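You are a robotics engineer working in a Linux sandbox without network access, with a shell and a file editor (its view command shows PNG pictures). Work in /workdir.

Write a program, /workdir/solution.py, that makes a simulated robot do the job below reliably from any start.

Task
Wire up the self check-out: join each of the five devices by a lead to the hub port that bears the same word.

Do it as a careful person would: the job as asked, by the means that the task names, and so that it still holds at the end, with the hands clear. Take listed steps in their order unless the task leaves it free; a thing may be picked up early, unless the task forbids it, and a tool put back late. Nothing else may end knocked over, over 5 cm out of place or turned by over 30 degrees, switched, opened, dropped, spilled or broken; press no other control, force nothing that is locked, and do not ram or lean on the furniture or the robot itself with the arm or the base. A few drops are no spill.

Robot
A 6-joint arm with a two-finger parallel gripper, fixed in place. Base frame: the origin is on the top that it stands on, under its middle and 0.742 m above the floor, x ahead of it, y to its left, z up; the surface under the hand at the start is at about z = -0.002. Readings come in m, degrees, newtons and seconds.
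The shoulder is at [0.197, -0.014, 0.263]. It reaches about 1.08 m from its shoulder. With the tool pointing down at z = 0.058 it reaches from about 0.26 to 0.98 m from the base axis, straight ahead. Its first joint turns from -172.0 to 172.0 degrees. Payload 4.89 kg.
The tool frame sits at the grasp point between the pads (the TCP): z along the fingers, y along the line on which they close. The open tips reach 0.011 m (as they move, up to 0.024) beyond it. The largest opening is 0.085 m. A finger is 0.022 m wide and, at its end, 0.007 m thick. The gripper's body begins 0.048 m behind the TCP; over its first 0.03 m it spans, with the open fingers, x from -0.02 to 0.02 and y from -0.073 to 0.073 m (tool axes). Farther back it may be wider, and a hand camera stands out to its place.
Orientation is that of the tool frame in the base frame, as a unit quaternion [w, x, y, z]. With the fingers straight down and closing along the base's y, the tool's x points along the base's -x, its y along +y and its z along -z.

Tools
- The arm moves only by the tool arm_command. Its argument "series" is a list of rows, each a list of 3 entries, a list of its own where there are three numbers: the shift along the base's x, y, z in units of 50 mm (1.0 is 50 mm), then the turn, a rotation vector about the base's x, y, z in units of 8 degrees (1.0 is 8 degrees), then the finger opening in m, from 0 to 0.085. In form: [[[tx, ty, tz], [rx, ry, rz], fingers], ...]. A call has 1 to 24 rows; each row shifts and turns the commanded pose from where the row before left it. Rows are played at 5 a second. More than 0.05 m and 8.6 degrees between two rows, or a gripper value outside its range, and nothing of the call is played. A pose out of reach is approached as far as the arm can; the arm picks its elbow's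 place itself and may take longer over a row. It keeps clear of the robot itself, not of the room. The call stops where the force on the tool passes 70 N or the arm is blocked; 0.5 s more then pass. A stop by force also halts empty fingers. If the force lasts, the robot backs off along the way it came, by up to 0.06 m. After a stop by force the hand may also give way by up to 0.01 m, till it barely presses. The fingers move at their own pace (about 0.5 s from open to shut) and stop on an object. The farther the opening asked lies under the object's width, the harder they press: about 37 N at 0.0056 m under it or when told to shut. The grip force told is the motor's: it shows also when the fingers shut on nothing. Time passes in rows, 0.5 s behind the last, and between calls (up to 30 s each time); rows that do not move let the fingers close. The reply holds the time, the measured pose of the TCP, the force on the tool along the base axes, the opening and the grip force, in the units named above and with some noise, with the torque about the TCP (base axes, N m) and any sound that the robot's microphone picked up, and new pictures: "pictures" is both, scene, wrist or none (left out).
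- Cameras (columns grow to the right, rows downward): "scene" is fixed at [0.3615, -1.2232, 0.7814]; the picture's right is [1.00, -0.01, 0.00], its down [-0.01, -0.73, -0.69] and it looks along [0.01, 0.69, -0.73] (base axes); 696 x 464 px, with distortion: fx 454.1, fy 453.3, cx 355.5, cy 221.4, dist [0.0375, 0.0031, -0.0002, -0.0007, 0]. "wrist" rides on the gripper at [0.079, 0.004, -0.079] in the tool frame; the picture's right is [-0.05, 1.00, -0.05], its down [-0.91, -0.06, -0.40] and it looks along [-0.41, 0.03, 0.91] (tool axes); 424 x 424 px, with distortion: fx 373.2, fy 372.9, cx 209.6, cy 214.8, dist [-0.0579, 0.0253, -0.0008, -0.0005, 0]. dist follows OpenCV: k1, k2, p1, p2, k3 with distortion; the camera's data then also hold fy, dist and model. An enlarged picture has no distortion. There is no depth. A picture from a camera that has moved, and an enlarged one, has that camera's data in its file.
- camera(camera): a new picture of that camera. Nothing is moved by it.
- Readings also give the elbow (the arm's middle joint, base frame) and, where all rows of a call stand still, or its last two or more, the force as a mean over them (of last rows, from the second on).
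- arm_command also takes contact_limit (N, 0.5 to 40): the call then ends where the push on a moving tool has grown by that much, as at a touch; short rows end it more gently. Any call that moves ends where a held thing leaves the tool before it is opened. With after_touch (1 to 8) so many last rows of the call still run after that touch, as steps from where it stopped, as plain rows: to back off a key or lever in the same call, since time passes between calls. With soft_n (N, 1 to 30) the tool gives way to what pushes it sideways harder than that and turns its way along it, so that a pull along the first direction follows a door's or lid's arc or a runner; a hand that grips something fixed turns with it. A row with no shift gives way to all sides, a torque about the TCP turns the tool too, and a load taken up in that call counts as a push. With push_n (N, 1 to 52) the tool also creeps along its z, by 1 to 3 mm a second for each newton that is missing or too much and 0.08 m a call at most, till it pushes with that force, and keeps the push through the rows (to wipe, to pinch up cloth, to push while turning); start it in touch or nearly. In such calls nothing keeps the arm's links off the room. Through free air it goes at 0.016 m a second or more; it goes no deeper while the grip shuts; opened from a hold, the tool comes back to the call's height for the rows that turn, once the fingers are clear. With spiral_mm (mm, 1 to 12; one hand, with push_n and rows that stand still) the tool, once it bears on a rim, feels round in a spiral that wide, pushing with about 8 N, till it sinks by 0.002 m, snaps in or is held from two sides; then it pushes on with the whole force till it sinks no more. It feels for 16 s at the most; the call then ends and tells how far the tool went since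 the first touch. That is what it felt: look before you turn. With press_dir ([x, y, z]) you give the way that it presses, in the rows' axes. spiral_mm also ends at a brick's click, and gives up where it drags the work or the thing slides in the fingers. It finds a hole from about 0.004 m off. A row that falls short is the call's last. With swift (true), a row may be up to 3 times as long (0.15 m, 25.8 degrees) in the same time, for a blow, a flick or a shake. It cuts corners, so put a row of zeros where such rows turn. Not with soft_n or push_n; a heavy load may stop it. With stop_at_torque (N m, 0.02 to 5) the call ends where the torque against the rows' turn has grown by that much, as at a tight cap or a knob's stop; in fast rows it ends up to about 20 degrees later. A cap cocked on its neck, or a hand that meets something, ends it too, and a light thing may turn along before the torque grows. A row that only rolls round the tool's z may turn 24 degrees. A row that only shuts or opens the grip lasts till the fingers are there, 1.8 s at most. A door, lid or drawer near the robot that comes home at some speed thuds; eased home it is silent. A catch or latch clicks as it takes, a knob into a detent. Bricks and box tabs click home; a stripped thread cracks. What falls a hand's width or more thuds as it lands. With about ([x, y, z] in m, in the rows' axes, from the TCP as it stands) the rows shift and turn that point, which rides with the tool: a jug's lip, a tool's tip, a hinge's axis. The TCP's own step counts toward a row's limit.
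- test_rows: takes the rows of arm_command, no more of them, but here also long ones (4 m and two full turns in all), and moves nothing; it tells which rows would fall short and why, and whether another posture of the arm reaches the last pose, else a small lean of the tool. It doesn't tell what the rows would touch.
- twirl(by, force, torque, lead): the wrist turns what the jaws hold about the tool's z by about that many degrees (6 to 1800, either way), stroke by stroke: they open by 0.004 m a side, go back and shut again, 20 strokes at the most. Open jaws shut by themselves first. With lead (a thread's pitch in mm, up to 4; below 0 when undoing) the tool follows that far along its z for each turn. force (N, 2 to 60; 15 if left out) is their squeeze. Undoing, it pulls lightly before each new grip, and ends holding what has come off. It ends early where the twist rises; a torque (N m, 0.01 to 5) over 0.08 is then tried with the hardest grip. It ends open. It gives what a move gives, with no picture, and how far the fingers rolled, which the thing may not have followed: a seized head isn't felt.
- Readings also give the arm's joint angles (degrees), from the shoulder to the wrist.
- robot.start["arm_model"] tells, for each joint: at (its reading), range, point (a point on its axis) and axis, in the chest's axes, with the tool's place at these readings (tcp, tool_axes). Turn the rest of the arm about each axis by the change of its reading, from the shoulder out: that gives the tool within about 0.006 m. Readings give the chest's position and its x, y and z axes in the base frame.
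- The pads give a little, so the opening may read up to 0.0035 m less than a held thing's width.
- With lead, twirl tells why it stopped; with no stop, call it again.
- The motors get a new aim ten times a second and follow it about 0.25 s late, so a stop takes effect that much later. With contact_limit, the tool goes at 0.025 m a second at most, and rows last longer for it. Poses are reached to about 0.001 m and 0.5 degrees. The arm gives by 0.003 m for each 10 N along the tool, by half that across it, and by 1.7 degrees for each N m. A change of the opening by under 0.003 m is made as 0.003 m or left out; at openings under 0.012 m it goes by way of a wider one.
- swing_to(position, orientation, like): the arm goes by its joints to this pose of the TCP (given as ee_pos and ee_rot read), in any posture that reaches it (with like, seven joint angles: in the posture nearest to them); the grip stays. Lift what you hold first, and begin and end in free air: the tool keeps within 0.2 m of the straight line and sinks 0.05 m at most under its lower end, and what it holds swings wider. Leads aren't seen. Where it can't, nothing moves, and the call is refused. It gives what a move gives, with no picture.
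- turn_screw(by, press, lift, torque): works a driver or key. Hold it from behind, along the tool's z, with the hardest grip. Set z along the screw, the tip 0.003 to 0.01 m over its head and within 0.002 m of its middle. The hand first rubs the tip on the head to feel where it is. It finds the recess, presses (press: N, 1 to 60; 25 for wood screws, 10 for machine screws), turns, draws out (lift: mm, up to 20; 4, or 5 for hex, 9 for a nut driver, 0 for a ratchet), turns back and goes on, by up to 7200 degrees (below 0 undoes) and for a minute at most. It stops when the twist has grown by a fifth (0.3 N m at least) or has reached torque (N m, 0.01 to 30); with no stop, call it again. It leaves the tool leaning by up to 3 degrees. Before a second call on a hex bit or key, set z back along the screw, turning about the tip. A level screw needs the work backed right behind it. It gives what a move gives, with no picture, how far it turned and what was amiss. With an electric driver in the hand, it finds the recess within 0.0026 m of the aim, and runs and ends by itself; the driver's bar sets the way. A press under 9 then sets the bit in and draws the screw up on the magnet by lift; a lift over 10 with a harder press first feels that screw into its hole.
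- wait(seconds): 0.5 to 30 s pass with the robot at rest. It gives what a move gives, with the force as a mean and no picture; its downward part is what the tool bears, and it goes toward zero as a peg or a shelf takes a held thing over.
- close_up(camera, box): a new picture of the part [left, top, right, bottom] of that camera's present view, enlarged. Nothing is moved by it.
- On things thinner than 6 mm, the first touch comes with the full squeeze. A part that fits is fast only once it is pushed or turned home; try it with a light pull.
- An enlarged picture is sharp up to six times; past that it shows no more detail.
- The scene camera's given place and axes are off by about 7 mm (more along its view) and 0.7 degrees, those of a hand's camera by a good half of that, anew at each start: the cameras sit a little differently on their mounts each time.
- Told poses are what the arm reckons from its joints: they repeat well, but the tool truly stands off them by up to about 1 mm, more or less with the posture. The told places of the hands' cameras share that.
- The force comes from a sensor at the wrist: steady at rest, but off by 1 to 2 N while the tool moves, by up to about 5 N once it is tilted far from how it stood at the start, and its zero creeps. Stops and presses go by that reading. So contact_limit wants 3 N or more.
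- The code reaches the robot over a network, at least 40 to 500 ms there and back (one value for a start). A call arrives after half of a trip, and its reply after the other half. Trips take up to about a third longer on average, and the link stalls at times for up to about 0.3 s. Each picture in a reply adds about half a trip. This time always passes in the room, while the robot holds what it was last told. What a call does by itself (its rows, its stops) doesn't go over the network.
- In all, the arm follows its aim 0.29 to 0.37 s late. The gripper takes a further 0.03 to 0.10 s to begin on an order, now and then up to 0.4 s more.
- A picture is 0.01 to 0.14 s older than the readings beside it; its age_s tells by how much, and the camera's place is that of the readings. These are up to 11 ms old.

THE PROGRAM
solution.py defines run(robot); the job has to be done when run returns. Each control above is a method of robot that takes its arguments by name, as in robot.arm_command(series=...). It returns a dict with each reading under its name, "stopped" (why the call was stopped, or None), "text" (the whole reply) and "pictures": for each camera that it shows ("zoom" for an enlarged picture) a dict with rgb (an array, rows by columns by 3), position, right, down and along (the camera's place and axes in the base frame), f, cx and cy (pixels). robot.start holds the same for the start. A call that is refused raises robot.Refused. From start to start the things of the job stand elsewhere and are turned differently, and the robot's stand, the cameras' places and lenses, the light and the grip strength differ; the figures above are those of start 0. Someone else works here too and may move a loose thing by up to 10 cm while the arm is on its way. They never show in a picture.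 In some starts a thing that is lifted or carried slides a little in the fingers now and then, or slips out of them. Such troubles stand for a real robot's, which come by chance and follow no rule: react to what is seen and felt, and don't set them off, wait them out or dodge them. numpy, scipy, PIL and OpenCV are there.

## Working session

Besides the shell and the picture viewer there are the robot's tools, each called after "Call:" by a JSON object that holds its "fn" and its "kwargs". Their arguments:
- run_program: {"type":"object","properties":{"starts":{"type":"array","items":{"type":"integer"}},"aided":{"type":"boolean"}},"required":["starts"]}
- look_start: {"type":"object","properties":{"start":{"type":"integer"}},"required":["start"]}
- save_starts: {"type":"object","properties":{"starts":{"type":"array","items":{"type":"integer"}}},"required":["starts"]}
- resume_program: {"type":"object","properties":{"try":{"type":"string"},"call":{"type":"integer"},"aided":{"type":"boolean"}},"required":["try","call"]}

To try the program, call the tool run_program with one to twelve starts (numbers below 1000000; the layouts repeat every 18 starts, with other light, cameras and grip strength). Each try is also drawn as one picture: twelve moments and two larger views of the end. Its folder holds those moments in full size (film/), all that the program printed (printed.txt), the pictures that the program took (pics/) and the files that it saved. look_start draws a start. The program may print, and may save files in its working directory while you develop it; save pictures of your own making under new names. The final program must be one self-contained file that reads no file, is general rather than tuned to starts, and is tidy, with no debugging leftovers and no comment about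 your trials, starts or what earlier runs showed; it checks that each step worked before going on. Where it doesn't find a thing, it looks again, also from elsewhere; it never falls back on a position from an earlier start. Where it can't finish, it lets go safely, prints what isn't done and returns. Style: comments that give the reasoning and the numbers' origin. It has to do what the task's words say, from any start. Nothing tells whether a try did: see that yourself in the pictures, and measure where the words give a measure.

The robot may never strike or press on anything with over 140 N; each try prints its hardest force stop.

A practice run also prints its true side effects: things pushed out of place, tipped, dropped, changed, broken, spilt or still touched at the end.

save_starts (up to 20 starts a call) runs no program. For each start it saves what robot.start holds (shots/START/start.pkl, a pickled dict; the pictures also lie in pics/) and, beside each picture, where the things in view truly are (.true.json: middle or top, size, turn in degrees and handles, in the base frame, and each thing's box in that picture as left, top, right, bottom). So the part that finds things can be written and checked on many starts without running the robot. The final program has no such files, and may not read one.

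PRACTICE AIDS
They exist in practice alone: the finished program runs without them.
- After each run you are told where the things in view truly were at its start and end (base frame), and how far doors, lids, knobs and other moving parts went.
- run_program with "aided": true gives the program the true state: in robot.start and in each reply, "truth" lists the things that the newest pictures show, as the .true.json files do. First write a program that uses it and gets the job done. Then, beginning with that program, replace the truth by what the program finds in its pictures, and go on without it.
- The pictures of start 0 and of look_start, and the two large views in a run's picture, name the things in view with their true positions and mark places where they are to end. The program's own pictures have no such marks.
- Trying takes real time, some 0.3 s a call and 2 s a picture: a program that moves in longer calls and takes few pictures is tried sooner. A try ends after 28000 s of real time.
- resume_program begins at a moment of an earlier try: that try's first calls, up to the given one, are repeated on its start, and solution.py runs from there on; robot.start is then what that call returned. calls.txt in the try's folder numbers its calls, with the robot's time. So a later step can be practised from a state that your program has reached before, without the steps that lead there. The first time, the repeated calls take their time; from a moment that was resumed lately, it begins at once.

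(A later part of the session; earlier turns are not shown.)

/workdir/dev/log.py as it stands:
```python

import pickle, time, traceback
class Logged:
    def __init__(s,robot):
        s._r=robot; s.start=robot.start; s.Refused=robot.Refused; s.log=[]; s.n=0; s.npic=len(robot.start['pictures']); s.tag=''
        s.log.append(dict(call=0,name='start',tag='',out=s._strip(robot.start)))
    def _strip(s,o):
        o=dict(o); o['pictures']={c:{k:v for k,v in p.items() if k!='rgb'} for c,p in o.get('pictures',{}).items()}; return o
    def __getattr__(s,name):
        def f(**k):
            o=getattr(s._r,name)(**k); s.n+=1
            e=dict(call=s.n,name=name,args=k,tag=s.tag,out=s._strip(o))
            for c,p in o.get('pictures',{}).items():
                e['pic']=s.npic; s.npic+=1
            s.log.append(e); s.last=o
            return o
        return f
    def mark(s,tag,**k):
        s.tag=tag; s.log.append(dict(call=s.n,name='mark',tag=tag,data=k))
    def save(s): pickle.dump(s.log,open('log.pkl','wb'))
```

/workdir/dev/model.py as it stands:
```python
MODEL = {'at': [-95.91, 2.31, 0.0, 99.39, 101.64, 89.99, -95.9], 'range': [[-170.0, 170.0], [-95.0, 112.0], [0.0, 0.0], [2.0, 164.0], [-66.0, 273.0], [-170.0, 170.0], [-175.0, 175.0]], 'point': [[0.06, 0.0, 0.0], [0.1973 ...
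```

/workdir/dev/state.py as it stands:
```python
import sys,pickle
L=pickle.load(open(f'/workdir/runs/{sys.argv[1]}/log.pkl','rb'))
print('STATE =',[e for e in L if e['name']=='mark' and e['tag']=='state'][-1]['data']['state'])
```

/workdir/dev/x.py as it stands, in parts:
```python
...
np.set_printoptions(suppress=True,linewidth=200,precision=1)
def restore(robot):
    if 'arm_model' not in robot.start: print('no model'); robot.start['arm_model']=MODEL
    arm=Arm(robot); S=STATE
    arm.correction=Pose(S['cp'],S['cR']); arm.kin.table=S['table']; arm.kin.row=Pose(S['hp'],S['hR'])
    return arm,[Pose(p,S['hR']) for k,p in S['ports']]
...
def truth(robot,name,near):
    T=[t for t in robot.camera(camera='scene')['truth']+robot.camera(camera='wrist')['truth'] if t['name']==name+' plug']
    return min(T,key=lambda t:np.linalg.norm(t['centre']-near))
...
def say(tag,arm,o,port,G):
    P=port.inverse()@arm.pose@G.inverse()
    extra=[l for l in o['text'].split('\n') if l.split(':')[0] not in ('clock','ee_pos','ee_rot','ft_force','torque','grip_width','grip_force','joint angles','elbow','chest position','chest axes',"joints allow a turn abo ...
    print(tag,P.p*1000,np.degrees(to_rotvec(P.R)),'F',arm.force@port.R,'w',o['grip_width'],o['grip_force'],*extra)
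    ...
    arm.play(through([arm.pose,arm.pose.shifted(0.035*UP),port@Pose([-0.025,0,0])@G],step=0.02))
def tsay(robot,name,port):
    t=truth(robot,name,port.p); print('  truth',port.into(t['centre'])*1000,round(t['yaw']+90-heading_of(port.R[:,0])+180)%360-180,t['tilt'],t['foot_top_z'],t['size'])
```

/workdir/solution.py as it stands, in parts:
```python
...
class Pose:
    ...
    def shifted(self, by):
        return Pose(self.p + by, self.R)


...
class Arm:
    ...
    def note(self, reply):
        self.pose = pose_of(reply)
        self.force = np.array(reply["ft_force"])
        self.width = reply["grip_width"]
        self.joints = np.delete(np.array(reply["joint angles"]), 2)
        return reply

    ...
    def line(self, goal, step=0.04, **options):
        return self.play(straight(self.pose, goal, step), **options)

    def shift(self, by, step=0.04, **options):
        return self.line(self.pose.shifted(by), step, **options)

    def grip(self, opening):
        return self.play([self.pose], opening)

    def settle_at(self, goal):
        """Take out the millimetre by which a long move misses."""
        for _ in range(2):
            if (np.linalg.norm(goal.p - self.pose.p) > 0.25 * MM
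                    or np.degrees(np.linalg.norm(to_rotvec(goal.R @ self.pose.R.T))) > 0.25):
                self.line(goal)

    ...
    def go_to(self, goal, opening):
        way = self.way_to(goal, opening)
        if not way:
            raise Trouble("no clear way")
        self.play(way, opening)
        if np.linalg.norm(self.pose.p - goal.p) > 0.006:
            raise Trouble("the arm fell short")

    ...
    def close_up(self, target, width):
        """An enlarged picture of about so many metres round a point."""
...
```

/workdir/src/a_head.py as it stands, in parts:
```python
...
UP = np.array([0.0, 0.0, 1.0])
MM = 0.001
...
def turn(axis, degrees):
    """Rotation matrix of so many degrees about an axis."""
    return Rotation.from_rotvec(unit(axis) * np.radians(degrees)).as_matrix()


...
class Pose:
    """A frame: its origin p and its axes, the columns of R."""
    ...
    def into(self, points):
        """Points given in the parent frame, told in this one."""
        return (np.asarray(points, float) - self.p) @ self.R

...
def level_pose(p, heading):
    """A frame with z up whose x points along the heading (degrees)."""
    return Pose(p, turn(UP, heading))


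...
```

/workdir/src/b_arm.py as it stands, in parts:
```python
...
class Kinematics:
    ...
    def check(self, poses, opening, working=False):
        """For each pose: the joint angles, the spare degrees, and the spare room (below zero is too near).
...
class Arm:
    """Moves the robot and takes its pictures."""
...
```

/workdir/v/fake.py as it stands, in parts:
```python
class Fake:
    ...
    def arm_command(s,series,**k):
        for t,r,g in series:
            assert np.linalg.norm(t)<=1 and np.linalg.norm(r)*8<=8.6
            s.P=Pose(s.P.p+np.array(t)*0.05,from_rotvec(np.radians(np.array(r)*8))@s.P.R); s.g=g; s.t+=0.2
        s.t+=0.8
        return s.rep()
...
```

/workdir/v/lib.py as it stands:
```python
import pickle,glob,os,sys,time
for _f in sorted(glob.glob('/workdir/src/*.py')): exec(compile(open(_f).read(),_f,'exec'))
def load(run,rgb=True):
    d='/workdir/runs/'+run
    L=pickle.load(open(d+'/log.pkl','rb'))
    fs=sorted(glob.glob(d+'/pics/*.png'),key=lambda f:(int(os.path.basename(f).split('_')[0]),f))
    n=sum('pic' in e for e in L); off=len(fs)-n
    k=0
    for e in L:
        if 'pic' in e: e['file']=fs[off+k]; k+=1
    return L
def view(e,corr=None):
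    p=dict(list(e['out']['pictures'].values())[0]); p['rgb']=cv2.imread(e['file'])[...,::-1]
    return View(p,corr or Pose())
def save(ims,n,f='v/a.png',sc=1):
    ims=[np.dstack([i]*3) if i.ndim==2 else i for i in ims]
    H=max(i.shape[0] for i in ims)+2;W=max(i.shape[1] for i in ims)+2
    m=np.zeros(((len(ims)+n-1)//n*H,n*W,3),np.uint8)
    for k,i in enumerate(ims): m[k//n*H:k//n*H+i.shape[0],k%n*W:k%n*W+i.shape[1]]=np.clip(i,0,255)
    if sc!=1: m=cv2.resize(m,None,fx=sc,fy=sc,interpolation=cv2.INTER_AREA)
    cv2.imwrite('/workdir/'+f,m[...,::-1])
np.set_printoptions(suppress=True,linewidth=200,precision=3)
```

Call:
{"fn": "run_program", "kwargs": {"starts": [6,10,11,12,13,14,15,16,17], "aided": true}}

```text
start 6: the program ran to its end; ended at 256 s after 159 calls; force stops 0; side effects: none; picture: runs/010_start6/film.png
truly, at the start (base frame, m): grey lead middle [0.702, -0.463, 0.001]; grey plug middle [0.622, -0.421, 0.004], turned 99.0 degrees; grey plug middle [0.654, -0.521, 0.004], turned 91.0 degrees; black lead middle [0.683, -0.349, 0.002]; black plug middle [0.481, -0.397, 0.004], turned 145.0 degrees; black plug middle [0.812, -0.506, 0.004], turned 177.0 degrees; yellow lead middle [0.347, -0.294, 0.002]; yellow plug middle [0.535, -0.469, 0.005], turned 167.0 degrees; yellow plug middle [0.115, -0.369, 0.005], turned 166.0 degrees; blue lead middle [0.337, -0.297, 0.004]; blue plug middle [0.404, -0.411, 0.005], turned 145.0 degrees; blue plug middle [0.19, -0.373, 0.005], turned 158.0 degrees; red lead middle [0.264, -0.365, 0.001]; red plug middle [0.303, -0.437, 0.004], turned 174.0 degrees; red plug middle [0.208, -0.409, 0.004], turned 173.0 degrees
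truly, at the end (base frame, m): grey lead middle [0.702, -0.463, 0.001]; grey plug middle [0.622, -0.421, 0.004], turned 99.0 degrees; grey plug middle [0.654, -0.521, 0.004], turned 91.0 degrees; black lead middle [0.683, -0.349, 0.002]; black plug middle [0.481, -0.397, 0.004], turned 145.0 degrees; black plug middle [0.812, -0.506, 0.004], turned 177.0 degrees; yellow lead middle [0.347, -0.294, 0.002]; yellow plug middle [0.535, -0.469, 0.005], turned 167.0 degrees; yellow plug middle [0.115, -0.369, 0.005], turned 166.0 degrees; blue lead middle [0.337, -0.297, 0.004]; blue plug middle [0.404, -0.411, 0.005], turned 145.0 degrees; blue plug middle [0.19, -0.373, 0.005], turned 158.0 degrees; red lead middle [0.264, -0.365, 0.001]; red plug middle [0.303, -0.437, 0.004], turned 174.0 degrees; red plug middle [0.208, -0.409, 0.004], turned 173.0 degrees
state at 99

start 10: the program ran to its end; ended at 245 s after 169 calls; force stops 0; side effects: none; picture: runs/010_start10/film.png
truly, at the start (base frame, m): grey lead middle [0.769, -0.269, -0.007]; grey plug middle [0.744, -0.356, -0.004], turned -171.0 degrees; grey plug middle [0.807, -0.313, -0.004], turned 168.0 degrees; black lead middle [0.701, -0.298, -0.006]; black plug middle [0.622, -0.43, -0.004], turned -114.0 degrees; black plug middle [0.917, -0.307, -0.004], turned -145.0 degrees; yellow lead middle [0.386, -0.234, -0.007]; yellow plug middle [0.59, -0.369, -0.003], turned 159.0 degrees; yellow plug middle [0.086, -0.329, -0.003], turned 133.0 degrees; blue lead middle [0.403, -0.268, -0.007]; blue plug middle [0.482, -0.342, -0.003], turned 127.0 degrees; blue plug middle [0.272, -0.378, -0.003], turned 174.0 degrees; red lead middle [0.398, -0.291, -0.007]; red plug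 middle [0.447, -0.335, -0.004], turned -176.0 degrees; red plug middle [0.367, -0.368, -0.004], turned -180.0 degrees
truly, at the end (base frame, m): grey lead middle [0.769, -0.269, -0.007]; grey plug middle [0.744, -0.356, -0.004], turned -171.0 degrees; grey plug middle [0.807, -0.313, -0.004], turned 168.0 degrees; black lead middle [0.701, -0.298, -0.006]; black plug middle [0.622, -0.43, -0.004], turned -114.0 degrees; black plug middle [0.917, -0.307, -0.004], turned -145.0 degrees; yellow lead middle [0.386, -0.234, -0.007]; yellow plug middle [0.59, -0.369, -0.003], turned 159.0 degrees; yellow plug middle [0.086, -0.329, -0.003], turned 133.0 degrees; blue lead middle [0.403, -0.268, -0.007]; blue plug middle [0.482, -0.342, -0.003], turned 127.0 degrees; blue plug middle [0.272, -0.378, -0.003], turned 174.0 degrees; red lead middle [0.398, -0.291, -0.007]; red plug middle [0.447, -0.335, -0.004], turned -176.0 degrees; red plug middle [0.367, -0.368, -0.004], turned -180.0 degrees
state at 107

start 11: the program ran to its end; ended at 172 s after 156 calls; force stops 0; side effects: none; picture: runs/010_start11/film.png
truly, at the start (base frame, m): grey lead middle [0.184, -0.344, -0.001]; grey plug middle [0.265, -0.38, 0.002], turned -77.0 degrees; grey plug middle [0.228, -0.266, 0.002], turned -64.0 degrees; black lead middle [0.164, -0.276, -0.001]; black plug middle [0.297, -0.403, 0.002], turned -89.0 degrees; black plug middle [0.249, -0.202, 0.002], turned -142.0 degrees; yellow lead middle [0.149, -0.647, 0.0]; yellow plug middle [0.309, -0.517, 0.003], turned -113.0 degrees; yellow plug middle [0.236, -0.886, 0.003], turned -97.0 degrees; blue lead middle [0.188, -0.653, 0.001]; blue plug middle [0.228, -0.545, 0.003], turned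 -51.0 degrees; blue plug middle [0.343, -0.721, 0.003], turned -69.0 degrees; red lead middle [0.295, -0.622, -0.001]; red plug middle [0.353, -0.589, 0.003], turned -99.0 degrees; red plug middle [0.36, -0.642, 0.003], turned -71.0 degrees
truly, at the end (base frame, m): grey lead middle [0.184, -0.344, -0.001]; grey plug middle [0.265, -0.38, 0.002], turned -77.0 degrees; grey plug middle [0.228, -0.266, 0.002], turned -64.0 degrees; black lead middle [0.164, -0.276, -0.001]; black plug middle [0.297, -0.403, 0.002], turned -89.0 degrees; black plug middle [0.249, -0.202, 0.002], turned -142.0 degrees; yellow lead middle [0.149, -0.647, 0.0]; yellow plug middle [0.309, -0.517, 0.003], turned -113.0 degrees; yellow plug middle [0.236, -0.886, 0.003], turned -97.0 degrees; blue lead middle [0.188, -0.653, 0.001]; blue plug middle [0.228, -0.545, 0.003], turned -51.0 degrees; blue plug middle [0.343, -0.721, 0.003], turned -69.0 degrees; red lead middle [0.295, -0.622, -0.001]; red plug middle [0.353, -0.589, 0.003], turned -99.0 degrees; red plug middle [0.36, -0.642, 0.003], turned -71.0 degrees
state at 94

start 12: the program ran to its end; ended at 201 s after 160 calls; force stops 0; side effects: none; picture: runs/010_start12/film.png
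truly, at the start (base frame, m): grey lead middle [0.201, -0.317, -0.001]; grey plug middle [0.281, -0.37, 0.001], turned -90.0 degrees; grey plug middle [0.251, -0.252, 0.001], turned -83.0 degrees; black lead middle [0.083, -0.293, -0.001]; black plug middle [0.222, -0.414, 0.001], turned -87.0 degrees; black plug middle [0.179, -0.143, 0.001], turned -83.0 degrees; yellow lead middle [0.172, -0.664, -0.001]; yellow plug middle [0.306, -0.42, 0.002], turned -60.0 degrees; yellow plug middle [0.271, -0.888, 0.002], turned -110.0 degrees; blue lead middle [0.248, -0.639, -0.001]; blue plug middle [0.352, -0.487, 0.002], turned -66.0 degrees; blue plug middle [0.335, -0.715, 0.002], turned -58.0 degrees; red lead middle [0.256, -0.632, -0.001]; red plug middle [0.326, -0.573, 0.002], turned -78.0 degrees; red plug middle [0.299, -0.702, 0.002], turned -109.0 degrees
truly, at the end (base frame, m): grey lead middle [0.201, -0.317, -0.001]; grey plug middle [0.281, -0.37, 0.001], turned -90.0 degrees; grey plug middle [0.251, -0.252, 0.001], turned -83.0 degrees; black lead middle [0.083, -0.293, -0.001]; black plug middle [0.222, -0.414, 0.001], turned -87.0 degrees; yellow lead middle [0.172, -0.664, -0.001]; yellow plug middle [0.306, -0.42, 0.002], turned -60.0 degrees; yellow plug middle [0.271, -0.888, 0.002], turned -110.0 degrees; blue lead middle [0.248, -0.639, -0.001]; blue plug middle [0.335, -0.715, 0.002], turned -58.0 degrees; red lead middle [0.256, -0.632, -0.001]; red plug middle [0.326, -0.573, 0.002], turned -78.0 degrees; red plug middle [0.299, -0.702, 0.002], turned -109.0 degrees
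state at 97

start 13: the program ran to its end; ended at 320 s after 200 calls; force stops 0; side effects: none; picture: runs/010_start13/film.png
truly, at the start (base frame, m): grey lead middle [0.667, -0.387, -0.006]; grey plug middle [0.659, -0.452, -0.003], turned -129.0 degrees; grey plug middle [0.74, -0.433, -0.003], turned -162.0 degrees; black lead middle [0.714, -0.378, -0.006]; black plug middle [0.533, -0.436, -0.003], turned -176.0 degrees; black plug middle [0.853, -0.523, -0.003], turned 167.0 degrees; yellow lead middle [0.299, -0.205, -0.006]; yellow plug middle [0.529, -0.318, -0.002], turned -163.0 degrees; yellow plug middle [0.07, -0.382, -0.002], turned 160.0 degrees; blue lead middle [0.4, -0.344, -0.005]; blue plug middle [0.466, -0.475, -0.002], turned 133.0 degrees; blue plug middle [0.245, -0.391, -0.002], turned 155.0 degrees; red lead middle [0.428, -0.411, -0.006]; red plug middle [0.375, -0.46, -0.002], turned 94.0 degrees; red plug middle [0.371, -0.402, -0.002], turned 133.0 degrees
truly, at the end (base frame, m): grey lead middle [0.667, -0.387, -0.006]; grey plug middle [0.659, -0.452, -0.003], turned -129.0 degrees; grey plug middle [0.74, -0.433, -0.003], turned -162.0 degrees; black lead middle [0.714, -0.378, -0.006]; black plug middle [0.533, -0.436, -0.003], turned -176.0 degrees; black plug middle [0.853, -0.523, -0.003], turned 167.0 degrees; yellow lead middle [0.299, -0.205, -0.006]; yellow plug middle [0.529, -0.318, -0.002], turned -163.0 degrees; yellow plug middle [0.07, -0.382, -0.002], turned 160.0 degrees; blue lead middle [0.4, -0.344, -0.005]; blue plug middle [0.466, -0.475, -0.002], turned 133.0 degrees; blue plug middle [0.245, -0.391, -0.002], turned 155.0 degrees; red lead middle [0.428, -0.411, -0.006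]; red plug middle [0.375, -0.46, -0.002], turned 94.0 degrees; red plug middle [0.371, -0.402, -0.002], turned 133.0 degrees
state at 138

start 14: the program ran to its end; ended at 256 s after 200 calls; force stops 0; side effects: none; picture: runs/010_start14/film.png
truly, at the start (base frame, m): grey lead middle [0.212, -0.368, 0.001]; grey plug middle [0.287, -0.412, 0.004], turned -78.0 degrees; grey plug middle [0.264, -0.299, 0.004], turned -79.0 degrees; black lead middle [0.137, -0.401, 0.001]; black plug middle [0.296, -0.496, 0.004], turned -36.0 degrees; black plug middle [0.174, -0.23, 0.004], turned -68.0 degrees; yellow lead middle [0.112, -0.707, 0.001]; yellow plug middle [0.142, -0.568, 0.005], turned -133.0 degrees; yellow plug middle [0.332, -0.885, 0.005], turned -95.0 degrees; blue lead middle [0.217, -0.669, 0.002]; blue plug middle [0.318, -0.55, 0.005], turned -93.0 degrees; blue plug middle [0.321, -0.805, 0.005], turned -102.0 degrees; red lead middle [0.221, -0.743, 0.002]; red plug middle [0.226, -0.658, 0.005], turned -35.0 degrees; red plug middle [0.279, -0.731, 0.005], turned -22.0 degrees
truly, at the end (base frame, m): grey lead middle [0.212, -0.368, 0.001]; grey plug middle [0.287, -0.412, 0.004], turned -78.0 degrees; grey plug middle [0.264, -0.299, 0.004], turned -79.0 degrees; black lead middle [0.137, -0.401, 0.001]; black plug middle [0.296, -0.496, 0.004], turned -36.0 degrees; black plug middle [0.174, -0.23, 0.004], turned -68.0 degrees; yellow lead middle [0.112, -0.707, 0.001]; yellow plug middle [0.142, -0.568, 0.005], turned -133.0 degrees; yellow plug middle [0.332, -0.885, 0.005], turned -95.0 degrees; blue lead middle [0.217, -0.669, 0.002]; blue plug middle [0.318, -0.55, 0.005], turned -93.0 degrees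; blue plug middle [0.321, -0.805, 0.005], turned -102.0 degrees; red lead middle [0.221, -0.743, 0.002]; red plug middle [0.226, -0.658, 0.005], turned -35.0 degrees; red plug middle [0.279, -0.731, 0.005], turned -22.0 degrees
state at 136

start 15: the program ran to its end; ended at 248 s after 227 calls; force stops 0; side effects: none; picture: runs/010_start15/film.png
truly, at the start (base frame, m): grey lead middle [0.15, -0.372, -0.002]; grey plug middle [0.164, -0.45, -0.001], turned -124.0 degrees; grey plug middle [0.253, -0.345, -0.001], turned -85.0 degrees; black lead middle [0.175, -0.301, -0.001]; black plug middle [0.351, -0.435, -0.001], turned -95.0 degrees; black plug middle [0.208, -0.137, -0.001], turned -99.0 degrees; yellow lead middle [0.217, -0.696, -0.004]; yellow plug middle [0.326, -0.453, 0.0], turned -90.0 degrees; yellow plug middle [0.373, -0.871, 0.0], turned -86.0 degrees; blue lead middle [0.306, -0.675, -0.004]; blue plug middle [0.401, -0.559, 0.0], turned -88.0 degrees; blue plug middle [0.424, -0.77, 0.0], turned -80.0 degrees; red lead middle [0.298, -0.679, -0.004]; red plug middle [0.354, -0.646, 0.0], turned -112.0 degrees; red plug middle [0.355, -0.703, 0.0], turned -58.0 degrees
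truly, at the end (base frame, m): grey lead middle [0.15, -0.372, -0.002]; black lead middle [0.175, -0.301, -0.001]; yellow lead middle [0.217, -0.696, -0.004]; yellow plug middle [0.373, -0.871, 0.0], turned -86.0 degrees; blue lead middle [0.306, -0.675, -0.004]; blue plug middle [0.424, -0.77, 0.0], turned -80.0 degrees; red lead middle [0.298, -0.679, -0.004]; red plug middle [0.354, -0.646, 0.0], turned -112.0 degrees; red plug middle [0.355, -0.703, 0.0], turned -58.0 degrees
state at 165

start 16: the program ran to its end; ended at 217 s after 160 calls; force stops 0; side effects: none; picture: runs/010_start16/film.png
truly, at the start (base frame, m): grey lead middle [0.715, -0.233, -0.001]; grey plug middle [0.694, -0.315, 0.002], turned -152.0 degrees; grey plug middle [0.798, -0.267, 0.002], turned -149.0 degrees; black lead middle [0.731, -0.195, -0.001]; black plug middle [0.59, -0.35, 0.002], turned 178.0 degrees; black plug middle [0.935, -0.243, 0.002], turned -129.0 degrees; yellow lead middle [0.328, -0.208, -0.001]; yellow plug middle [0.574, -0.293, 0.003], turned -167.0 degrees; yellow plug middle [0.169, -0.375, 0.003], turned -137.0 degrees; blue lead middle [0.42, -0.238, -0.001]; blue plug middle [0.542, -0.33, 0.003], turned -174.0 degrees; blue plug middle [0.293, -0.355, 0.003], turned 163.0 degrees; red lead middle [0.328, -0.268, 0.001]; red plug middle [0.394, -0.265, 0.002], turned -131.0 degrees; red plug middle [0.371, -0.324, 0.002], turned -102.0 degrees
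truly, at the end (base frame, m): grey lead middle [0.715, -0.233, -0.001]; grey plug middle [0.694, -0.315, 0.002], turned -152.0 degrees; grey plug middle [0.798, -0.267, 0.002], turned -149.0 degrees; black lead middle [0.731, -0.195, -0.001]; black plug middle [0.59, -0.35, 0.002], turned 178.0 degrees; black plug middle [0.935, -0.243, 0.002], turned -129.0 degrees; yellow lead middle [0.328, -0.208, -0.001]; yellow plug middle [0.574, -0.293, 0.003], turned -167.0 degrees; yellow plug middle [0.169, -0.375, 0.003], turned -137.0 degrees; blue lead middle [0.42, -0.238, -0.001]; blue plug middle [0.542, -0.33, 0.003], turned -174.0 degrees; blue plug middle [0.293, -0.355, 0.003], turned 163.0 degrees; red lead middle [0.328, -0.268, 0.001]; red plug middle [0.394, -0.265, 0.002], turned -131.0 degrees; red plug middle [0.371, -0.324, 0.002], turned -102.0 degrees
state at 100

start 17: the program ran to its end; ended at 190 s after 170 calls; force stops 0; side effects: none; picture: runs/010_start17/film.png
truly, at the start (base frame, m): grey lead middle [0.718, -0.229, -0.003]; grey plug middle [0.655, -0.293, -0.003], turned 179.0 degrees; grey plug middle [0.809, -0.282, -0.004], turned -143.0 degrees; black lead middle [0.771, -0.237, -0.006]; black plug middle [0.662, -0.39, -0.004], turned -161.0 degrees; black plug middle [0.951, -0.293, -0.004], turned -161.0 degrees; yellow lead middle [0.364, -0.16, -0.006]; yellow plug middle [0.545, -0.282, -0.003], turned 160.0 degrees; yellow plug middle [0.169, -0.302, -0.003], turned -164.0 degrees; blue lead middle [0.347, -0.24, -0.006]; blue plug middle [0.506, -0.325, -0.003], turned -159.0 degrees; blue plug middle [0.221, -0.344, -0.003], turned -174.0 degrees; red lead middle [0.401, -0.226, -0.003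]; red plug middle [0.456, -0.292, -0.003], turned -168.0 degrees; red plug middle [0.366, -0.275, -0.003], turned -161.0 degrees
truly, at the end (base frame, m): grey lead middle [0.718, -0.229, -0.003]; grey plug middle [0.655, -0.293, -0.003], turned 179.0 degrees; grey plug middle [0.809, -0.282, -0.004], turned -143.0 degrees; black lead middle [0.771, -0.237, -0.006]; black plug middle [0.662, -0.39, -0.004], turned -161.0 degrees; black plug middle [0.951, -0.293, -0.004], turned -161.0 degrees; yellow lead middle [0.364, -0.16, -0.006]; yellow plug middle [0.545, -0.282, -0.003], turned 160.0 degrees; yellow plug middle [0.169, -0.302, -0.003], turned -164.0 degrees; blue lead middle [0.347, -0.24, -0.006]; blue plug middle [0.506, -0.325, -0.003], turned -159.0 degrees; blue plug middle [0.221, -0.344, -0.003], turned -174.0 degrees; red lead middle [0.401, -0.226, -0.003]; red plug middle [0.456, -0.292, -0.003], turned -168.0 degrees; red plug middle [0.366, -0.275, -0.003], turned -161.0 degrees
state at 108
```

```bash
cd /workdir && cat >> v/lib.py <<'E'
def survey_run(i): return os.path.basename(sorted(glob.glob(f'/workdir/runs/009_start{i}')+glob.glob(f'/workdir/runs/010_start{i}'))[0])
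def state_of(L): return [e for e in L if e['name']=='mark' and e['tag']=='state'][-1]
E
cat > v/s1.py <<'E'
exec(open('v/lib.py').read())
np.set_printoptions(precision=1)
for i in range(18):
    L=load(survey_run(i))
    try: e=state_of(L)
    except IndexError: print(i,'none'); continue
    S=e['data']['state']; row=Pose(S['hp'],S['hR']); P=row.into([p for k,p in S['ports']])*1000
    sc=(P[0,1]-P[9,1])/800
    T={t['name']:t['size'] for x in L if 'out' in x for t in x['out'].get('truth',[]) if 'plug' in t['name']}
    print(i,e['call'],''.join(k[0] for k,p in S['ports']),'sc %.3f'%sc,'xmax %.2f'%np.abs(P[:,0]).max(),'z %.2f +-%.2f'%(P[:,2].mean()/sc,np.abs(P[:,2]-P[:,2].mean()).max()),(P[:,1]-P[:,1].mean())/sc-31,row.into([0.06,0,0])[:2]*1000-[0,P[4,1]],np.array([T[k+' plug'][2] for k in ('grey','blue','red')])*1000/sc)
E
python3 v/s1.py
```

```text
0 96 uuuunnjjnn sc 0.968 xmax 0.66 z 40.65 +-0.40 [ 371.6  227.1  102.6   53.7    5.2  -43.7  -92.4 -199.2 -306.6 -428.4] [-347.5  517.9] [48.5 52.7 53.7]
1 102 uuuunnjjnn sc 0.968 xmax 0.54 z 41.94 +-0.31 [ 371.6  227.1  105.1   55.1    5.1  -44.9  -94.9 -199.2 -306.5 -428.4] [-357.2  474.1] [49.6 53.7 54.7]
2 102 uuuunnjjnn sc 0.968 xmax 0.41 z 42.46 +-0.45 [ 371.6  227.2  107.5   56.3    5.   -46.   -97.4 -199.3 -306.6 -428.4] [-406.9 -528.1] [51.6 55.8 56.8]
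3 102 uuuunnjjnn sc 0.968 xmax 0.75 z 41.29 +-0.55 [ 371.6  227.1  104.4   54.8    5.1  -44.6  -94.2 -199.3 -306.7 -428.4] [-440.9 -504.7] [49.6 53.7 54.7]
4 97 uuuunnjjnn sc 0.968 xmax 0.97 z 39.61 +-0.26 [ 371.7  227.1  101.2   53.1    5.1  -43.1  -91.2 -199.2 -306.5 -428.3] [-451.2 -533.1] [48.5 51.6 52.7]
5 103 uuuunnjjnn sc 0.969 xmax 0.92 z 40.45 +-0.23 [ 371.5  227.   102.3   53.7    5.2  -43.4  -92.  -199.2 -306.6 -428.5] [-450.6 -485.1] [48.5 52.7 53.7]
6 99 uuuunnjjnn sc 0.969 xmax 1.04 z 39.26 +-0.33 [ 371.5  227.   101.2   53.2    5.2  -42.8  -90.9 -199.4 -306.7 -428.5] [-430.1 -500.7] [48.5 51.6 52.6]
7 101 uuuunnjjnn sc 0.969 xmax 0.46 z 43.67 +-0.37 [ 371.5  227.1  108.2   56.7    5.1  -46.4  -97.9 -199.2 -306.6 -428.5] [-431.7 -520.6] [51.6 55.8 56.8]
8 101 uuuunnjjnn sc 0.969 xmax 1.25 z 40.02 +-0.47 [ 371.6  226.9  100.8   53.1    5.2  -42.6  -90.7 -199.2 -306.6 -428.4] [-387.7  518.5] [47.5 51.6 52.6]
9 140 uuuunnjjnn sc 0.968 xmax 0.84 z 40.96 +-0.31 [ 371.5  227.1  103.3   54.2    5.1  -43.9  -93.1 -199.2 -306.6 -428.5] [-238.1  481.1] [49.6 52.7 53.7]
10 107 uuuunnjjnn sc 0.968 xmax 1.10 z 40.68 +-0.43 [ 371.7  227.1  101.6   53.4    5.   -43.1  -91.4 -199.4 -306.6 -428.3] [-447.9 -484.1] [48.5 51.6 52.7]
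11 94 uuuunnjjnn sc 0.968 xmax 0.55 z 41.62 +-0.23 [ 371.5  227.1  104.7   54.9    5.2  -44.7  -94.4 -199.3 -306.7 -428.5] [-327.6  481.7] [49.6 53.7 54.7]
12 97 uuuunnjjnn sc 0.968 xmax 0.51 z 41.36 +-0.29 [ 371.6  227.1  104.4   54.7    5.1  -44.5  -94.2 -199.2 -306.6 -428.4] [-300.7  484.2] [49.6 53.7 54.7]
13 138 uuuunnjjnn sc 0.969 xmax 0.78 z 41.84 +-0.49 [ 371.6  227.1  104.8   55.     5.1  -44.6  -94.5 -199.2 -306.8 -428.4] [-438.2 -500.2] [49.6 53.7 54.7]
14 136 uuuunnjjnn sc 0.968 xmax 1.23 z 40.51 +-0.23 [ 371.5  226.9  101.    53.1    5.3  -42.8  -90.7 -199.1 -306.7 -428.5] [-265.5  527.2] [47.5 51.6 52.7]
15 165 uuuunnjjnn sc 0.969 xmax 0.33 z 41.46 +-0.73 [ 371.4  227.   106.3   55.8    5.2  -45.3  -95.9 -199.2 -306.8 -428.6] [-270.9  511.3] [50.6 54.7 55.7]
16 100 uuuunnjjnn sc 0.968 xmax 0.33 z 42.61 +-0.34 [ 371.5  227.   106.4   55.8    5.2  -45.4  -96.1 -199.4 -306.7 -428.5] [-443.2 -465.5] [50.6 54.7 55.8]
17 108 uuuunnjjnn sc 0.968 xmax 1.23 z 40.03 +-0.54 [ 371.6  227.2  101.3   53.3    5.1  -42.9  -91.2 -199.3 -306.7 -428.4] [-415.2 -526.2] [48.6 51.7 52.7]
```

```bash
cd /workdir && cat >> v/lib.py <<'E'
class Rep:
    def __init__(s,L): s.start=L[0]['out']; s.L=L
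    def camera(s,camera):
        e=[e for e in s.L if 'pic' in e and 'wrist' in e['out']['pictures']][0]; p=dict(e['out']['pictures']['wrist']); p['rgb']=cv2.imread(e['file']); return {'pictures':{'wrist':p}}
KIND={'grey':'usb','black':'usb','blue':'network','yellow':'network','red':'jack'}
DIM={'usb':np.array((9,17,10.5,48))*MM,'network':np.array((12.5,15.5,12.5,52))*MM,'jack':np.array((13.5,11.5,11.5,53))*MM}
def world(i):
    L=load(survey_run(i)); S=state_of(L)['data']['state']; arm=Arm(Rep(L))
    arm.correction=Pose(S['cp'],S['cR']); arm.kin.table=S['table']; arm.kin.row=Pose(S['hp'],S['hR'])
    ports=[(k,Pose(p,S['hR'])) for k,p in S['ports']]
    sc=np.linalg.norm(ports[2][1].p-ports[6][1].p)/0.192
    T={}
    for x in L:
        for t in x.get('out',{}).get('truth',[]):
            if 'plug' in t['name']: T[(t['name'],)+tuple(np.round(t['centre'],3))]=t
    U=[]
    for t in T.values():
        if not any(u['name']==t['name'] and np.linalg.norm(np.subtract(u['centre'],t['centre']))<0.005 for u in U): U.append(t)
    return L,arm,ports,sc,U
def tplug(arm,t,sc):
    d=DIM[KIND[t['name'].split()[0]]]*sc
    return level_pose([*t['centre'][:2],arm.kin.table+d[2]/2],t['yaw']+90)@Pose([d[3]/2-d[0],0,0])
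E
cat > v/s2.py <<'E'
exec(open('v/lib.py').read())
def grasp(kind,lean,skew,flip,xc=-0.024,zc=-0.005):
    R=turn([0,1,0],-lean)@np.diag([-1.,1,-1])
    return Pose(rot=turn([1,0,0],skew))@Pose(np.array([xc,0,zc])-R@[0.011,0,0.0243],R)@Pose(rot=turn(UP,flip))
for i in range(18):
    L,arm,ports,sc,T=world(i)
    k,port=max(ports,key=lambda p:np.linalg.norm(p[1].p))
    sg=np.sign(port.into([0,0,0])[1])*-1
    out=[]
    for minb in (4,14):
      for skew in (0,2,4,6,8,10,12,15,20,25,30):
        ok=[]
        for flip in (0,180):
          for lean in range(0,86,5):
            G=grasp(k,lean,skew*sg,flip)
            j,sp,room=arm.kin.check([port@Pose([x,0,0])@G for x in (-0.015,0)],0.03,True)
            lim=np.minimum(j-arm.kin.ranges[:,0],arm.kin.ranges[:,1]-j).min()
            if j[:,2].min()>minb and lim>1 and room.min()>0: ok.append((flip,lean))
        if ok:
            out.append((minb,skew,{f:(min(l for g,l in ok if g==f),max(l for g,l in ok if g==f)) for f in set(g for g,l in ok)})); break
    print(i,len(T),k,'%.3f'%sc,port.into([0.06,0,0])[:2],out)
E
python3 v/s2.py
```

```text
0 10 network 0.984 [-0.347  0.938] [(4, 8, {0: (40, 50), 180: (40, 50)}), (14, 10, {0: (35, 50), 180: (35, 50)})]
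1 10 network 1.009 [-0.357  0.894] [(4, 0, {0: (25, 60), 180: (25, 80)}), (14, 0, {0: (30, 60), 180: (30, 80)})]
2 10 usb 1.033 [-0.407 -0.883] [(4, 0, {0: (30, 60), 180: (30, 60)}), (14, 0, {0: (35, 55), 180: (35, 55)})]
3 10 usb 1.001 [-0.441 -0.86 ] [(4, 0, {0: (20, 60), 180: (25, 65)}), (14, 0, {0: (25, 60), 180: (25, 65)})]
4 10 usb 0.971 [-0.451 -0.888] [(4, 4, {0: (35, 50), 180: (35, 50)}), (14, 6, {0: (35, 50), 180: (35, 50)})]
5 10 usb 0.980 [-0.451 -0.84 ] [(4, 0, {0: (15, 60), 180: (25, 65)}), (14, 0, {0: (15, 60), 180: (25, 65)})]
6 10 usb 0.969 [-0.43  -0.856] [(4, 0, {0: (15, 55), 180: (25, 65)}), (14, 0, {0: (20, 55), 180: (25, 65)})]
7 10 usb 1.040 [-0.432 -0.875] [(4, 0, {0: (30, 60), 180: (30, 60)}), (14, 0, {0: (35, 60), 180: (35, 60)})]
8 10 network 0.966 [-0.387  0.939] [(4, 12, {0: (35, 50), 180: (35, 50)}), (14, 15, {0: (25, 50), 180: (25, 50)})]
9 10 network 0.990 [-0.238  0.901] [(4, 0, {0: (15, 60), 180: (25, 70)}), (14, 0, {0: (15, 60), 180: (25, 70)})]
10 10 usb 0.974 [-0.448 -0.839] [(4, 0, {0: (15, 60), 180: (25, 65)}), (14, 0, {0: (15, 60), 180: (25, 65)})]
11 10 network 1.004 [-0.327  0.902] [(4, 0, {0: (25, 60), 180: (25, 75)}), (14, 0, {0: (30, 60), 180: (30, 75)})]
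12 10 network 1.002 [-0.3    0.904] [(4, 0, {0: (20, 60), 180: (25, 75)}), (14, 0, {0: (25, 60), 180: (25, 70)})]
13 10 usb 1.005 [-0.438 -0.855] [(4, 0, {0: (20, 60), 180: (25, 65)}), (14, 0, {0: (20, 60), 180: (25, 65)})]
14 10 network 0.967 [-0.265  0.947] [(4, 8, {0: (25, 50), 180: (25, 50)}), (14, 10, {0: (20, 50), 180: (25, 50)})]
15 10 network 1.020 [-0.271  0.932] [(4, 4, {0: (30, 55), 180: (30, 55)}), (14, 6, {0: (25, 55), 180: (25, 55)})]
16 10 usb 1.022 [-0.444 -0.82 ] [(4, 0, {0: (15, 60), 180: (25, 65)}), (14, 0, {0: (15, 60), 180: (25, 65)})]
17 10 usb 0.971 [-0.415 -0.881] [(4, 0, {0: (30, 60), 180: (30, 60)}), (14, 0, {0: (35, 55), 180: (35, 55)})]
```

```bash
cd /workdir && tail -36 runs/008_start6/printed.txt | cut -c1-120; python3 - <<'E'
exec(open('v/lib.py').read())
ims=[]
for i in (8,7):
    L=load(survey_run(i)); seen=set()
    for a,e in zip(L,L[1:]):
        if 'pic' in e and e['tag']=='near' and a['name']=='mark':
            n=a['data']['t']['name']
            if n not in seen and (i==8 or 'yel' in n): seen.add(n); ims.append(view(e).rgb)
save(ims,3)
E
```

```text
   [-9.6  0.2 -0.2] [-0.1 -0.1  0.2] F [-1.1 -0.2 -0.3] w 0.0167 26.4
   [-8.7  0.2 -0.4] [-0.1 -0.1  0.2] F [-0.7  0.1  0. ] w 0.0167 25.8
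   [-6.9  0.5  0.5] [-0.1 -0.1  0.2] F [-2.7  0.3  1.8] w 0.0167 25.7
   [-6.3  0.2  0.3] [-0.2  0.1  0.1] F [-5.4 -0.8  3.7] w 0.0167 26.0
   [-5.8  0.1  0.4] [-0.3  0.2  0.2] F [-7.7 -2.   4. ] w 0.0167 26.1
   [-4.7 -0.   0.4] [-0.3  0.2  0.2] F [-9.2 -1.9  3.9] w 0.0167 25.3
   [-4.2 -0.   0.4] [-0.4  0.3  0.2] F [-10.   -1.9   4. ] w 0.0167 25.9
   [-2.8  0.   0.6] [-0.4  0.3  0.2] F [-9.3 -1.8  3.8] w 0.0167 25.9
   [-1.6 -0.2  0.7] [-0.4  0.3  0.2] F [-9.7 -1.9  4.9] w 0.0167 25.4
   [-0.1  0.   0.4] [-0.3  0.4  0.2] F [-10.   -1.9   4.3] w 0.0167 25.6 heard: snap
   [0.3 0.  0.5] [-0.3  0.5  0.2] F [-13.2  -2.8   5. ] w 0.0167 25.8
   [ 0.3 -0.   0.5] [-0.4  0.8  0.2] F [-18.8  -4.9   6.1] w 0.0167 25.7
press [ 4.8  0.1 -0.7] [-0.8  1.8  0.2] F [-42.1  -9.1   7.4] w 0.0167 25.8 mean force: [1.3, 34.81, 7.16]
  truth [-14.3  -0.4   0.4] 1 90 [0.033, 0.043] [0.017, 0.01, 0.047]
relax [ 5.  -0.1 -0.4] [-0.1  0.   0.1] F [-0.6  0.   0. ] w 0.0167 25.5 mean force: [1.64, 10.24, 1.91]
pull [ 5.1 -0.1 -0.5] [-0.1 -0.1  0.1] F [ 1.8  0.3 -0.1] w 0.0167 26.2
  truth [-15.3  -0.7  -0.6] 1 92 [0.031, 0.043] [0.017, 0.01, 0.047]
grip [ 0.1 -0.1  0. ] [ 0.4  0.  -0.2] F [-0.3 -0.5  0.1] w 0.0149 25.8 mean force: [0.01, 0.76, 0.16]
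  truth [-28.2  -0.7  -1.4] 0 92 [0.029, 0.043] [0.015, 0.012, 0.05]
   [-13.6  -0.5   0.2] [-0.3  0.1 -0.3] F [-0.1 -0.3  0.1] w 0.0149 26.1
   [-11.7  -0.4  -0.1] [-0.3  0.1 -0.3] F [-0.2 -0.8 -0.4] w 0.0149 25.7
   [-10.1  -0.1   0.2] [-0.3  0.1 -0.3] F [-1.3 -0.5  2.2] w 0.0149 25.6
   [-9.4 -0.1  0.4] [-0.2  0.2 -0.3] F [-2.1 -0.2  0.6] w 0.0149 25.9
   [-7.9  0.   0.7] [-0.2  0.2 -0.3] F [-4.  -0.1 -0.1] w 0.0149 25.5
   [-6.4 -0.1  0.5] [-0.2  0.2 -0.3] F [-5.1 -1.1  2.2] w 0.0149 25.9
   [-5.9  0.1  0.4] [-0.3  0.3 -0.3] F [-8.2 -1.5  2.9] w 0.0149 25.8
   [-5.   0.2  0.8] [-0.3  0.5 -0.3] F [-9.9 -1.7  3.4] w 0.0149 25.7
   [-4.4 -0.1  0.5] [-0.3  0.6 -0.3] F [-12.5  -2.1   4.2] w 0.0149 25.9
   [-3.6  0.2  0.7] [-0.3  0.7 -0.3] F [-14.7  -2.5   5.2] w 0.0149 26.9
   [-1.3  0.1  0.5] [-0.3  0.7 -0.3] F [-13.7  -1.9   4.5] w 0.0149 25.7
   [0.3 0.1 0.8] [-0.3  0.7 -0.3] F [-13.5  -1.7   4.8] w 0.0149 26.2 heard: snap
press [ 5.   0.  -0.3] [-0.4  1.9  0.1] F [-37.7  -1.7   6.3] w 0.0149 25.6 mean force: [6.51, 31.09, 6.75]
  truth [-13.    0.2   0.6] 1 90 [0.032, 0.044] [0.015, 0.012, 0.05]
relax [ 4.9  0.  -0.3] [-0.2  0.1 -0.1] F [-1.8 -0.2 -0.5] w 0.0149 26.2 mean force: [1.94, 9.62, 0.27]
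pull [ 4.9  0.  -0.2] [-0.2 -0.1 -0.1] F [ 1.9  0.1 -0.7] w 0.0149 25.9
  truth [-13.    0.2  -0.4] 0 92 [0.03, 0.044] [0.015, 0.012, 0.05]
```

View /workdir/v/a.png

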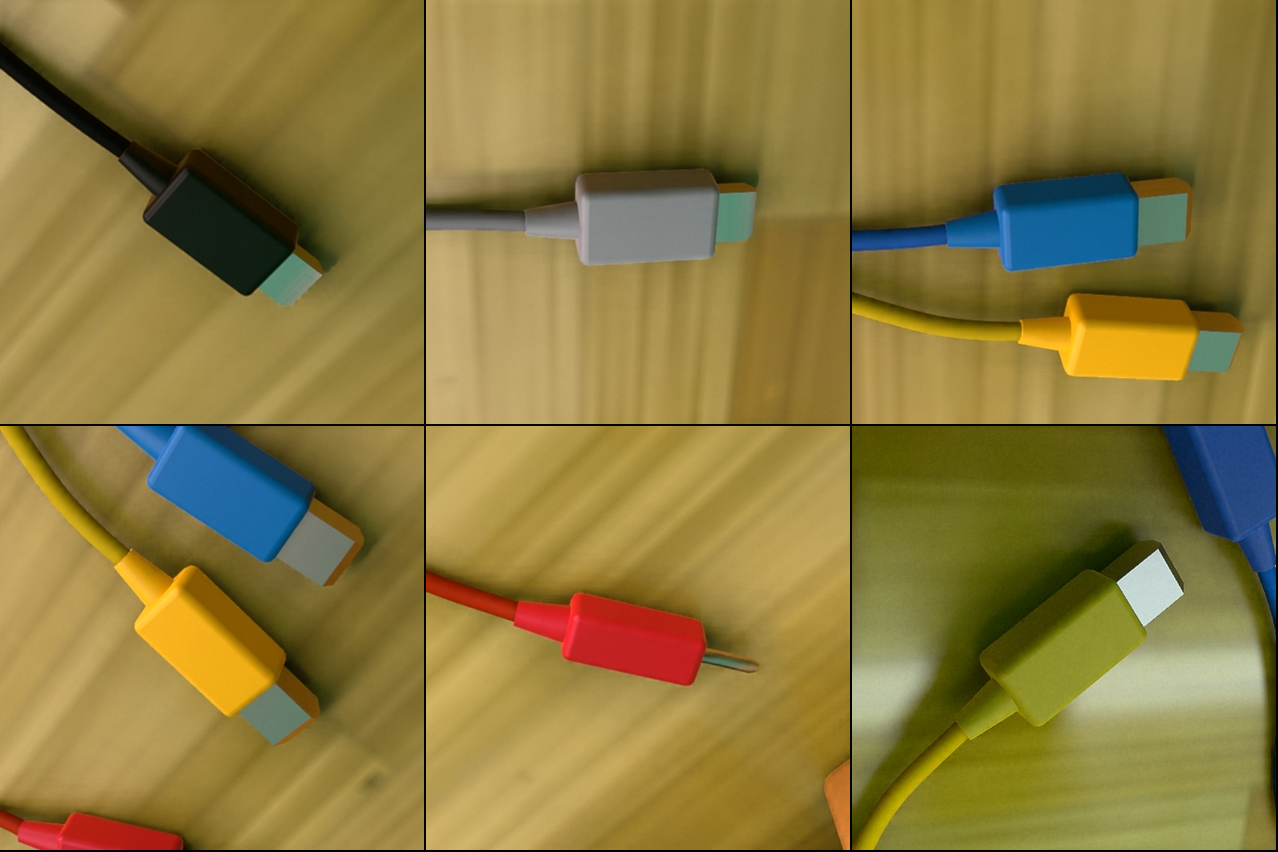

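```bash
cd /workdir && python3 - <<'E'
p='dev/x.py'; s=open(p).read()
s=s.replace("def tsay(robot,name,port):\n    t=truth(robot,name,port.p);","def tsay(robot,name,port,near=None):\n    t=truth(robot,name,port.p if near is None else near);")
s=s.replace("robot.camera(camera='scene')['truth']+robot.camera(camera='wrist')['truth']","robot.arm_command(series=[[[0,0,0],[0,0,0],ARM[0].opening]],pictures='both')['truth']").replace("S=STATE","S=STATE; ARM.append(arm)").replace("def restore","ARM=[]\ndef restore")
s+='''
def snap(arm,name,target,w=0.06):
    cv2.imwrite('s%02d_%s.png'%(len(SN),name),arm.close_up(target,w).rgb[...,::-1]); SN.append(name)
SN=[]
'''
open(p,'w').write(s)
E
cat > dev/mk.sh <<'E'
#!/bin/bash
cd /workdir; (cat src/*.py dev/log.py dev/model.py; python3 dev/state.py $1; cat dev/x.py $2) > solution.py; python3 -c "import solution"
E
chmod +x dev/mk.sh
cat > dev/e8.py <<'E'
def go(robot):
    arm,ports=restore(robot); name,kind='blue','network'; port=ports[8]; d=port.R[:,0]
    sg=-1
    for tag,G,op in (('skew15',grasp(kind,40,15*sg),0.026),('skew10hi',grasp(kind,40,10*sg).shifted([0,0,0.003]),0.026),('skew20',grasp(kind,15,20*sg),0.026),
                     ('cone',Pose([-0.012,0,-0.001])@grasp(kind,40,14*sg),0.02),('cone2',Pose([-0.0235,0,-0.001])@grasp(kind,10,15*sg),0.016)):
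        t=truth(robot,name,port.p); P=tplug(arm,t,kind)
        if tag=='cone': G=Pose([-0.005,0,0])@G
        arm.go_to((P@G).shifted(0.06*UP),op); arm.line((P@G).shifted(0.004*UP)); arm.settle_at(P@G)
        say(tag,arm,arm.grip(0),P,G); snap(arm,tag,P.out([-0.02,0,0]))
        say(' lift',arm,arm.shift(0.035*UP),P,G); say(' wait',arm,arm.note(robot.wait(seconds=8)),P,G); snap(arm,tag,P.out([-0.02,0,0.035]))
        tsay(robot,name,P)
        arm.line((P@G).shifted(0.001*UP)); arm.grip(op); arm.shift(0.06*UP)
E
dev/mk.sh 009_start8 dev/e8.py
cat > v/sn.py <<'E'
exec(open('/workdir/v/lib.py').read())
d=sorted(glob.glob('/workdir/runs/*'))[-1] if len(sys.argv)<2 or sys.argv[1]=='-' else '/workdir/runs/'+sys.argv[1]
ims=[]
for f in sorted(glob.glob(d+'/s[0-9]*.png')):
    im=cv2.imread(f)[...,::-1].copy(); cv2.putText(im,os.path.basename(f)[:-4],(5,20),0,0.7,(255,255,255),2); ims.append(im)
save(ims,int(sys.argv[2]) if len(sys.argv)>2 else 4,sc=float(sys.argv[3]) if len(sys.argv)>3 else 0.7)
E
```

```text
(no output)
```

Call:
{"fn": "resume_program", "kwargs": {"try": "009_start8", "call": 101, "aided": true}}

```text
start 8: the program ran to its end; ended at 240 s after 72 calls; force stops 0; side effects: none; picture: runs/011_start8/film.png
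truly, at the start (base frame, m): grey lead middle [0.265, -0.335, -0.003]; grey plug middle [0.35, -0.366, 0.0], turned -99.0 degrees; grey plug middle [0.314, -0.285, 0.0], turned -86.0 degrees; black lead middle [0.231, -0.289, -0.003]; black plug middle [0.352, -0.433, 0.0], turned -86.0 degrees; black plug middle [0.329, -0.129, 0.0], turned -86.0 degrees; yellow lead middle [0.291, -0.736, -0.002]; yellow plug middle [0.383, -0.576, 0.001], turned -94.0 degrees; yellow plug middle [0.488, -0.932, 0.0], turned -99.0 degrees; blue lead middle [0.252, -0.686, -0.001]; blue plug middle [0.365, -0.548, 0.0], turned -81.0 degrees; blue plug middle [0.332, -0.792, 0.001], turned -68.0 degrees; red lead middle [0.373, -0.71, -0.003]; red plug middle [0.403, -0.635, 0.0], turned -57.0 degrees; red plug middle [0.443, -0.724, 0.0], turned -56.0 degrees
truly, at the end (base frame, m): grey lead middle [0.265, -0.335, -0.003]; grey plug middle [0.35, -0.366, 0.0], turned -99.0 degrees; grey plug middle [0.314, -0.285, 0.0], turned -86.0 degrees; black lead middle [0.231, -0.289, -0.003]; black plug middle [0.352, -0.433, 0.0], turned -86.0 degrees; black plug middle [0.329, -0.129, 0.0], turned -86.0 degrees; yellow lead middle [0.289, -0.737, -0.002]; yellow plug middle [0.488, -0.931, 0.0], turned -99.0 degrees; blue lead middle [0.252, -0.684, -0.001]; blue plug middle [0.333, -0.789, 0.001], turned -70.0 degrees; red lead middle [0.373, -0.71, -0.003]; red plug middle [0.443, -0.724, 0.0], turned -56.0 degrees
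skew15 [-0.4 -0.2  1.3] [-0.2  0.1  0.3] F [-0.4 -1.3  3.5] w 0.0157 25.3 mean force: [-0.3, -1.2, 2.47]
[ WARN:0@64.221] global loadsave.cpp:1063 imwrite_ Unsupported depth image for selected encoder is fallbacked to CV_8U.
 lift [ 0.5  0.8 35.3] [-0.1  0.1  0.2] F [-0.  -0.9 -0.7] w 0.0157 26.1
 wait [ 0.5  0.5 35.2] [-0.2 -0.   0.2] F [ 0.  -0.4 -0.9] w 0.0157 26.2 mean force: [0.11, -0.76, -0.83]
  truth [-11.9   0.8  34.4] 1 90 [0.028, 0.041] [0.015, 0.012, 0.05]
skew10hi [-0.2 -0.2  0.8] [-0.3 -0.1  0.2] F [-1.1 -0.4  0.2] w 0.0157 25.7 mean force: [-0.84, -0.75, 0.22]
 lift [ 0.2  0.  34.8] [-0.3 -0.1  0.2] F [-1.  -0.8  0. ] w 0.0157 26.1
 wait [ 0.  -0.1 34.8] [-0.3 -0.1  0.2] F [-0.7 -0.4  0. ] w 0.0157 26.2 mean force: [-0.57, -0.85, 0.01]
  truth [-13.    0.   34.4] -1 87 [0.028, 0.043] [0.015, 0.012, 0.05]
skew20 [-0.1  0.3  0.4] [ 0.1 -0.2 -0.2] F [0.1 0.1 0.6] w 0.0159 25.3 mean force: [-0.1, 0.49, 1.1]
 lift [ 0.2  1.  35.1] [ 0.1 -0.2 -0.2] F [-0.4 -0.3 -0.4] w 0.0159 25.5
 wait [ 0.2  0.8 34.9] [ 0.  -0.2 -0.2] F [-0.8 -0.  -0.1] w 0.0159 25.6 mean force: [-0.49, -0.4, -0.15]
  truth [-12.3   1.9  34.4] 2 90 [0.029, 0.042] [0.015, 0.012, 0.05]
cone [ 0.2  0.3 -0.2] [0.1 0.  0.3] F [-0.5 -0.2  0.5] w 0.0049 23.1 mean force: [-0.23, -0.43, 0.55]
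 lift [ 0.3 -0.  34.8] [0.  0.  0.1] F [-1.1 -0.2 -0.2] w 0.0049 23.1
 wait [ 0.1 -0.3 34.8] [-0.1  0.   0.1] F [-1.3  0.2 -0.2] w 0.0049 22.9 mean force: [-1.15, -0.15, -0.27]
  truth [-11.8  -2.6  35.4] -6 88 [0.029, 0.043] [0.015, 0.012, 0.05]
cone2 [-0.2  0.4  0.5] [ 0.2 -0.3  0.3] F [-0.3  0.   1.4] w 0.0032 22.7 mean force: [-0.23, 0.11, 1.15]
 lift [ 0.4  0.1 35.4] [ 0.2 -0.2  0.4] F [-0.7  0.4 -0.6] w 0.0032 25.9
 wait [ 0.4 -0.2 35.3] [ 0.2 -0.3  0.3] F [-0.7  0.4 -0.8] w 0.0032 25.8 mean force: [-0.82, 0.15, -0.85]
  truth [-12.1  -0.3  29.4] 4 78 [0.017, 0.043] [0.015, 0.012, 0.05]
```

```bash
cd /workdir && python3 v/sn.py
```

```text
(no output)
```

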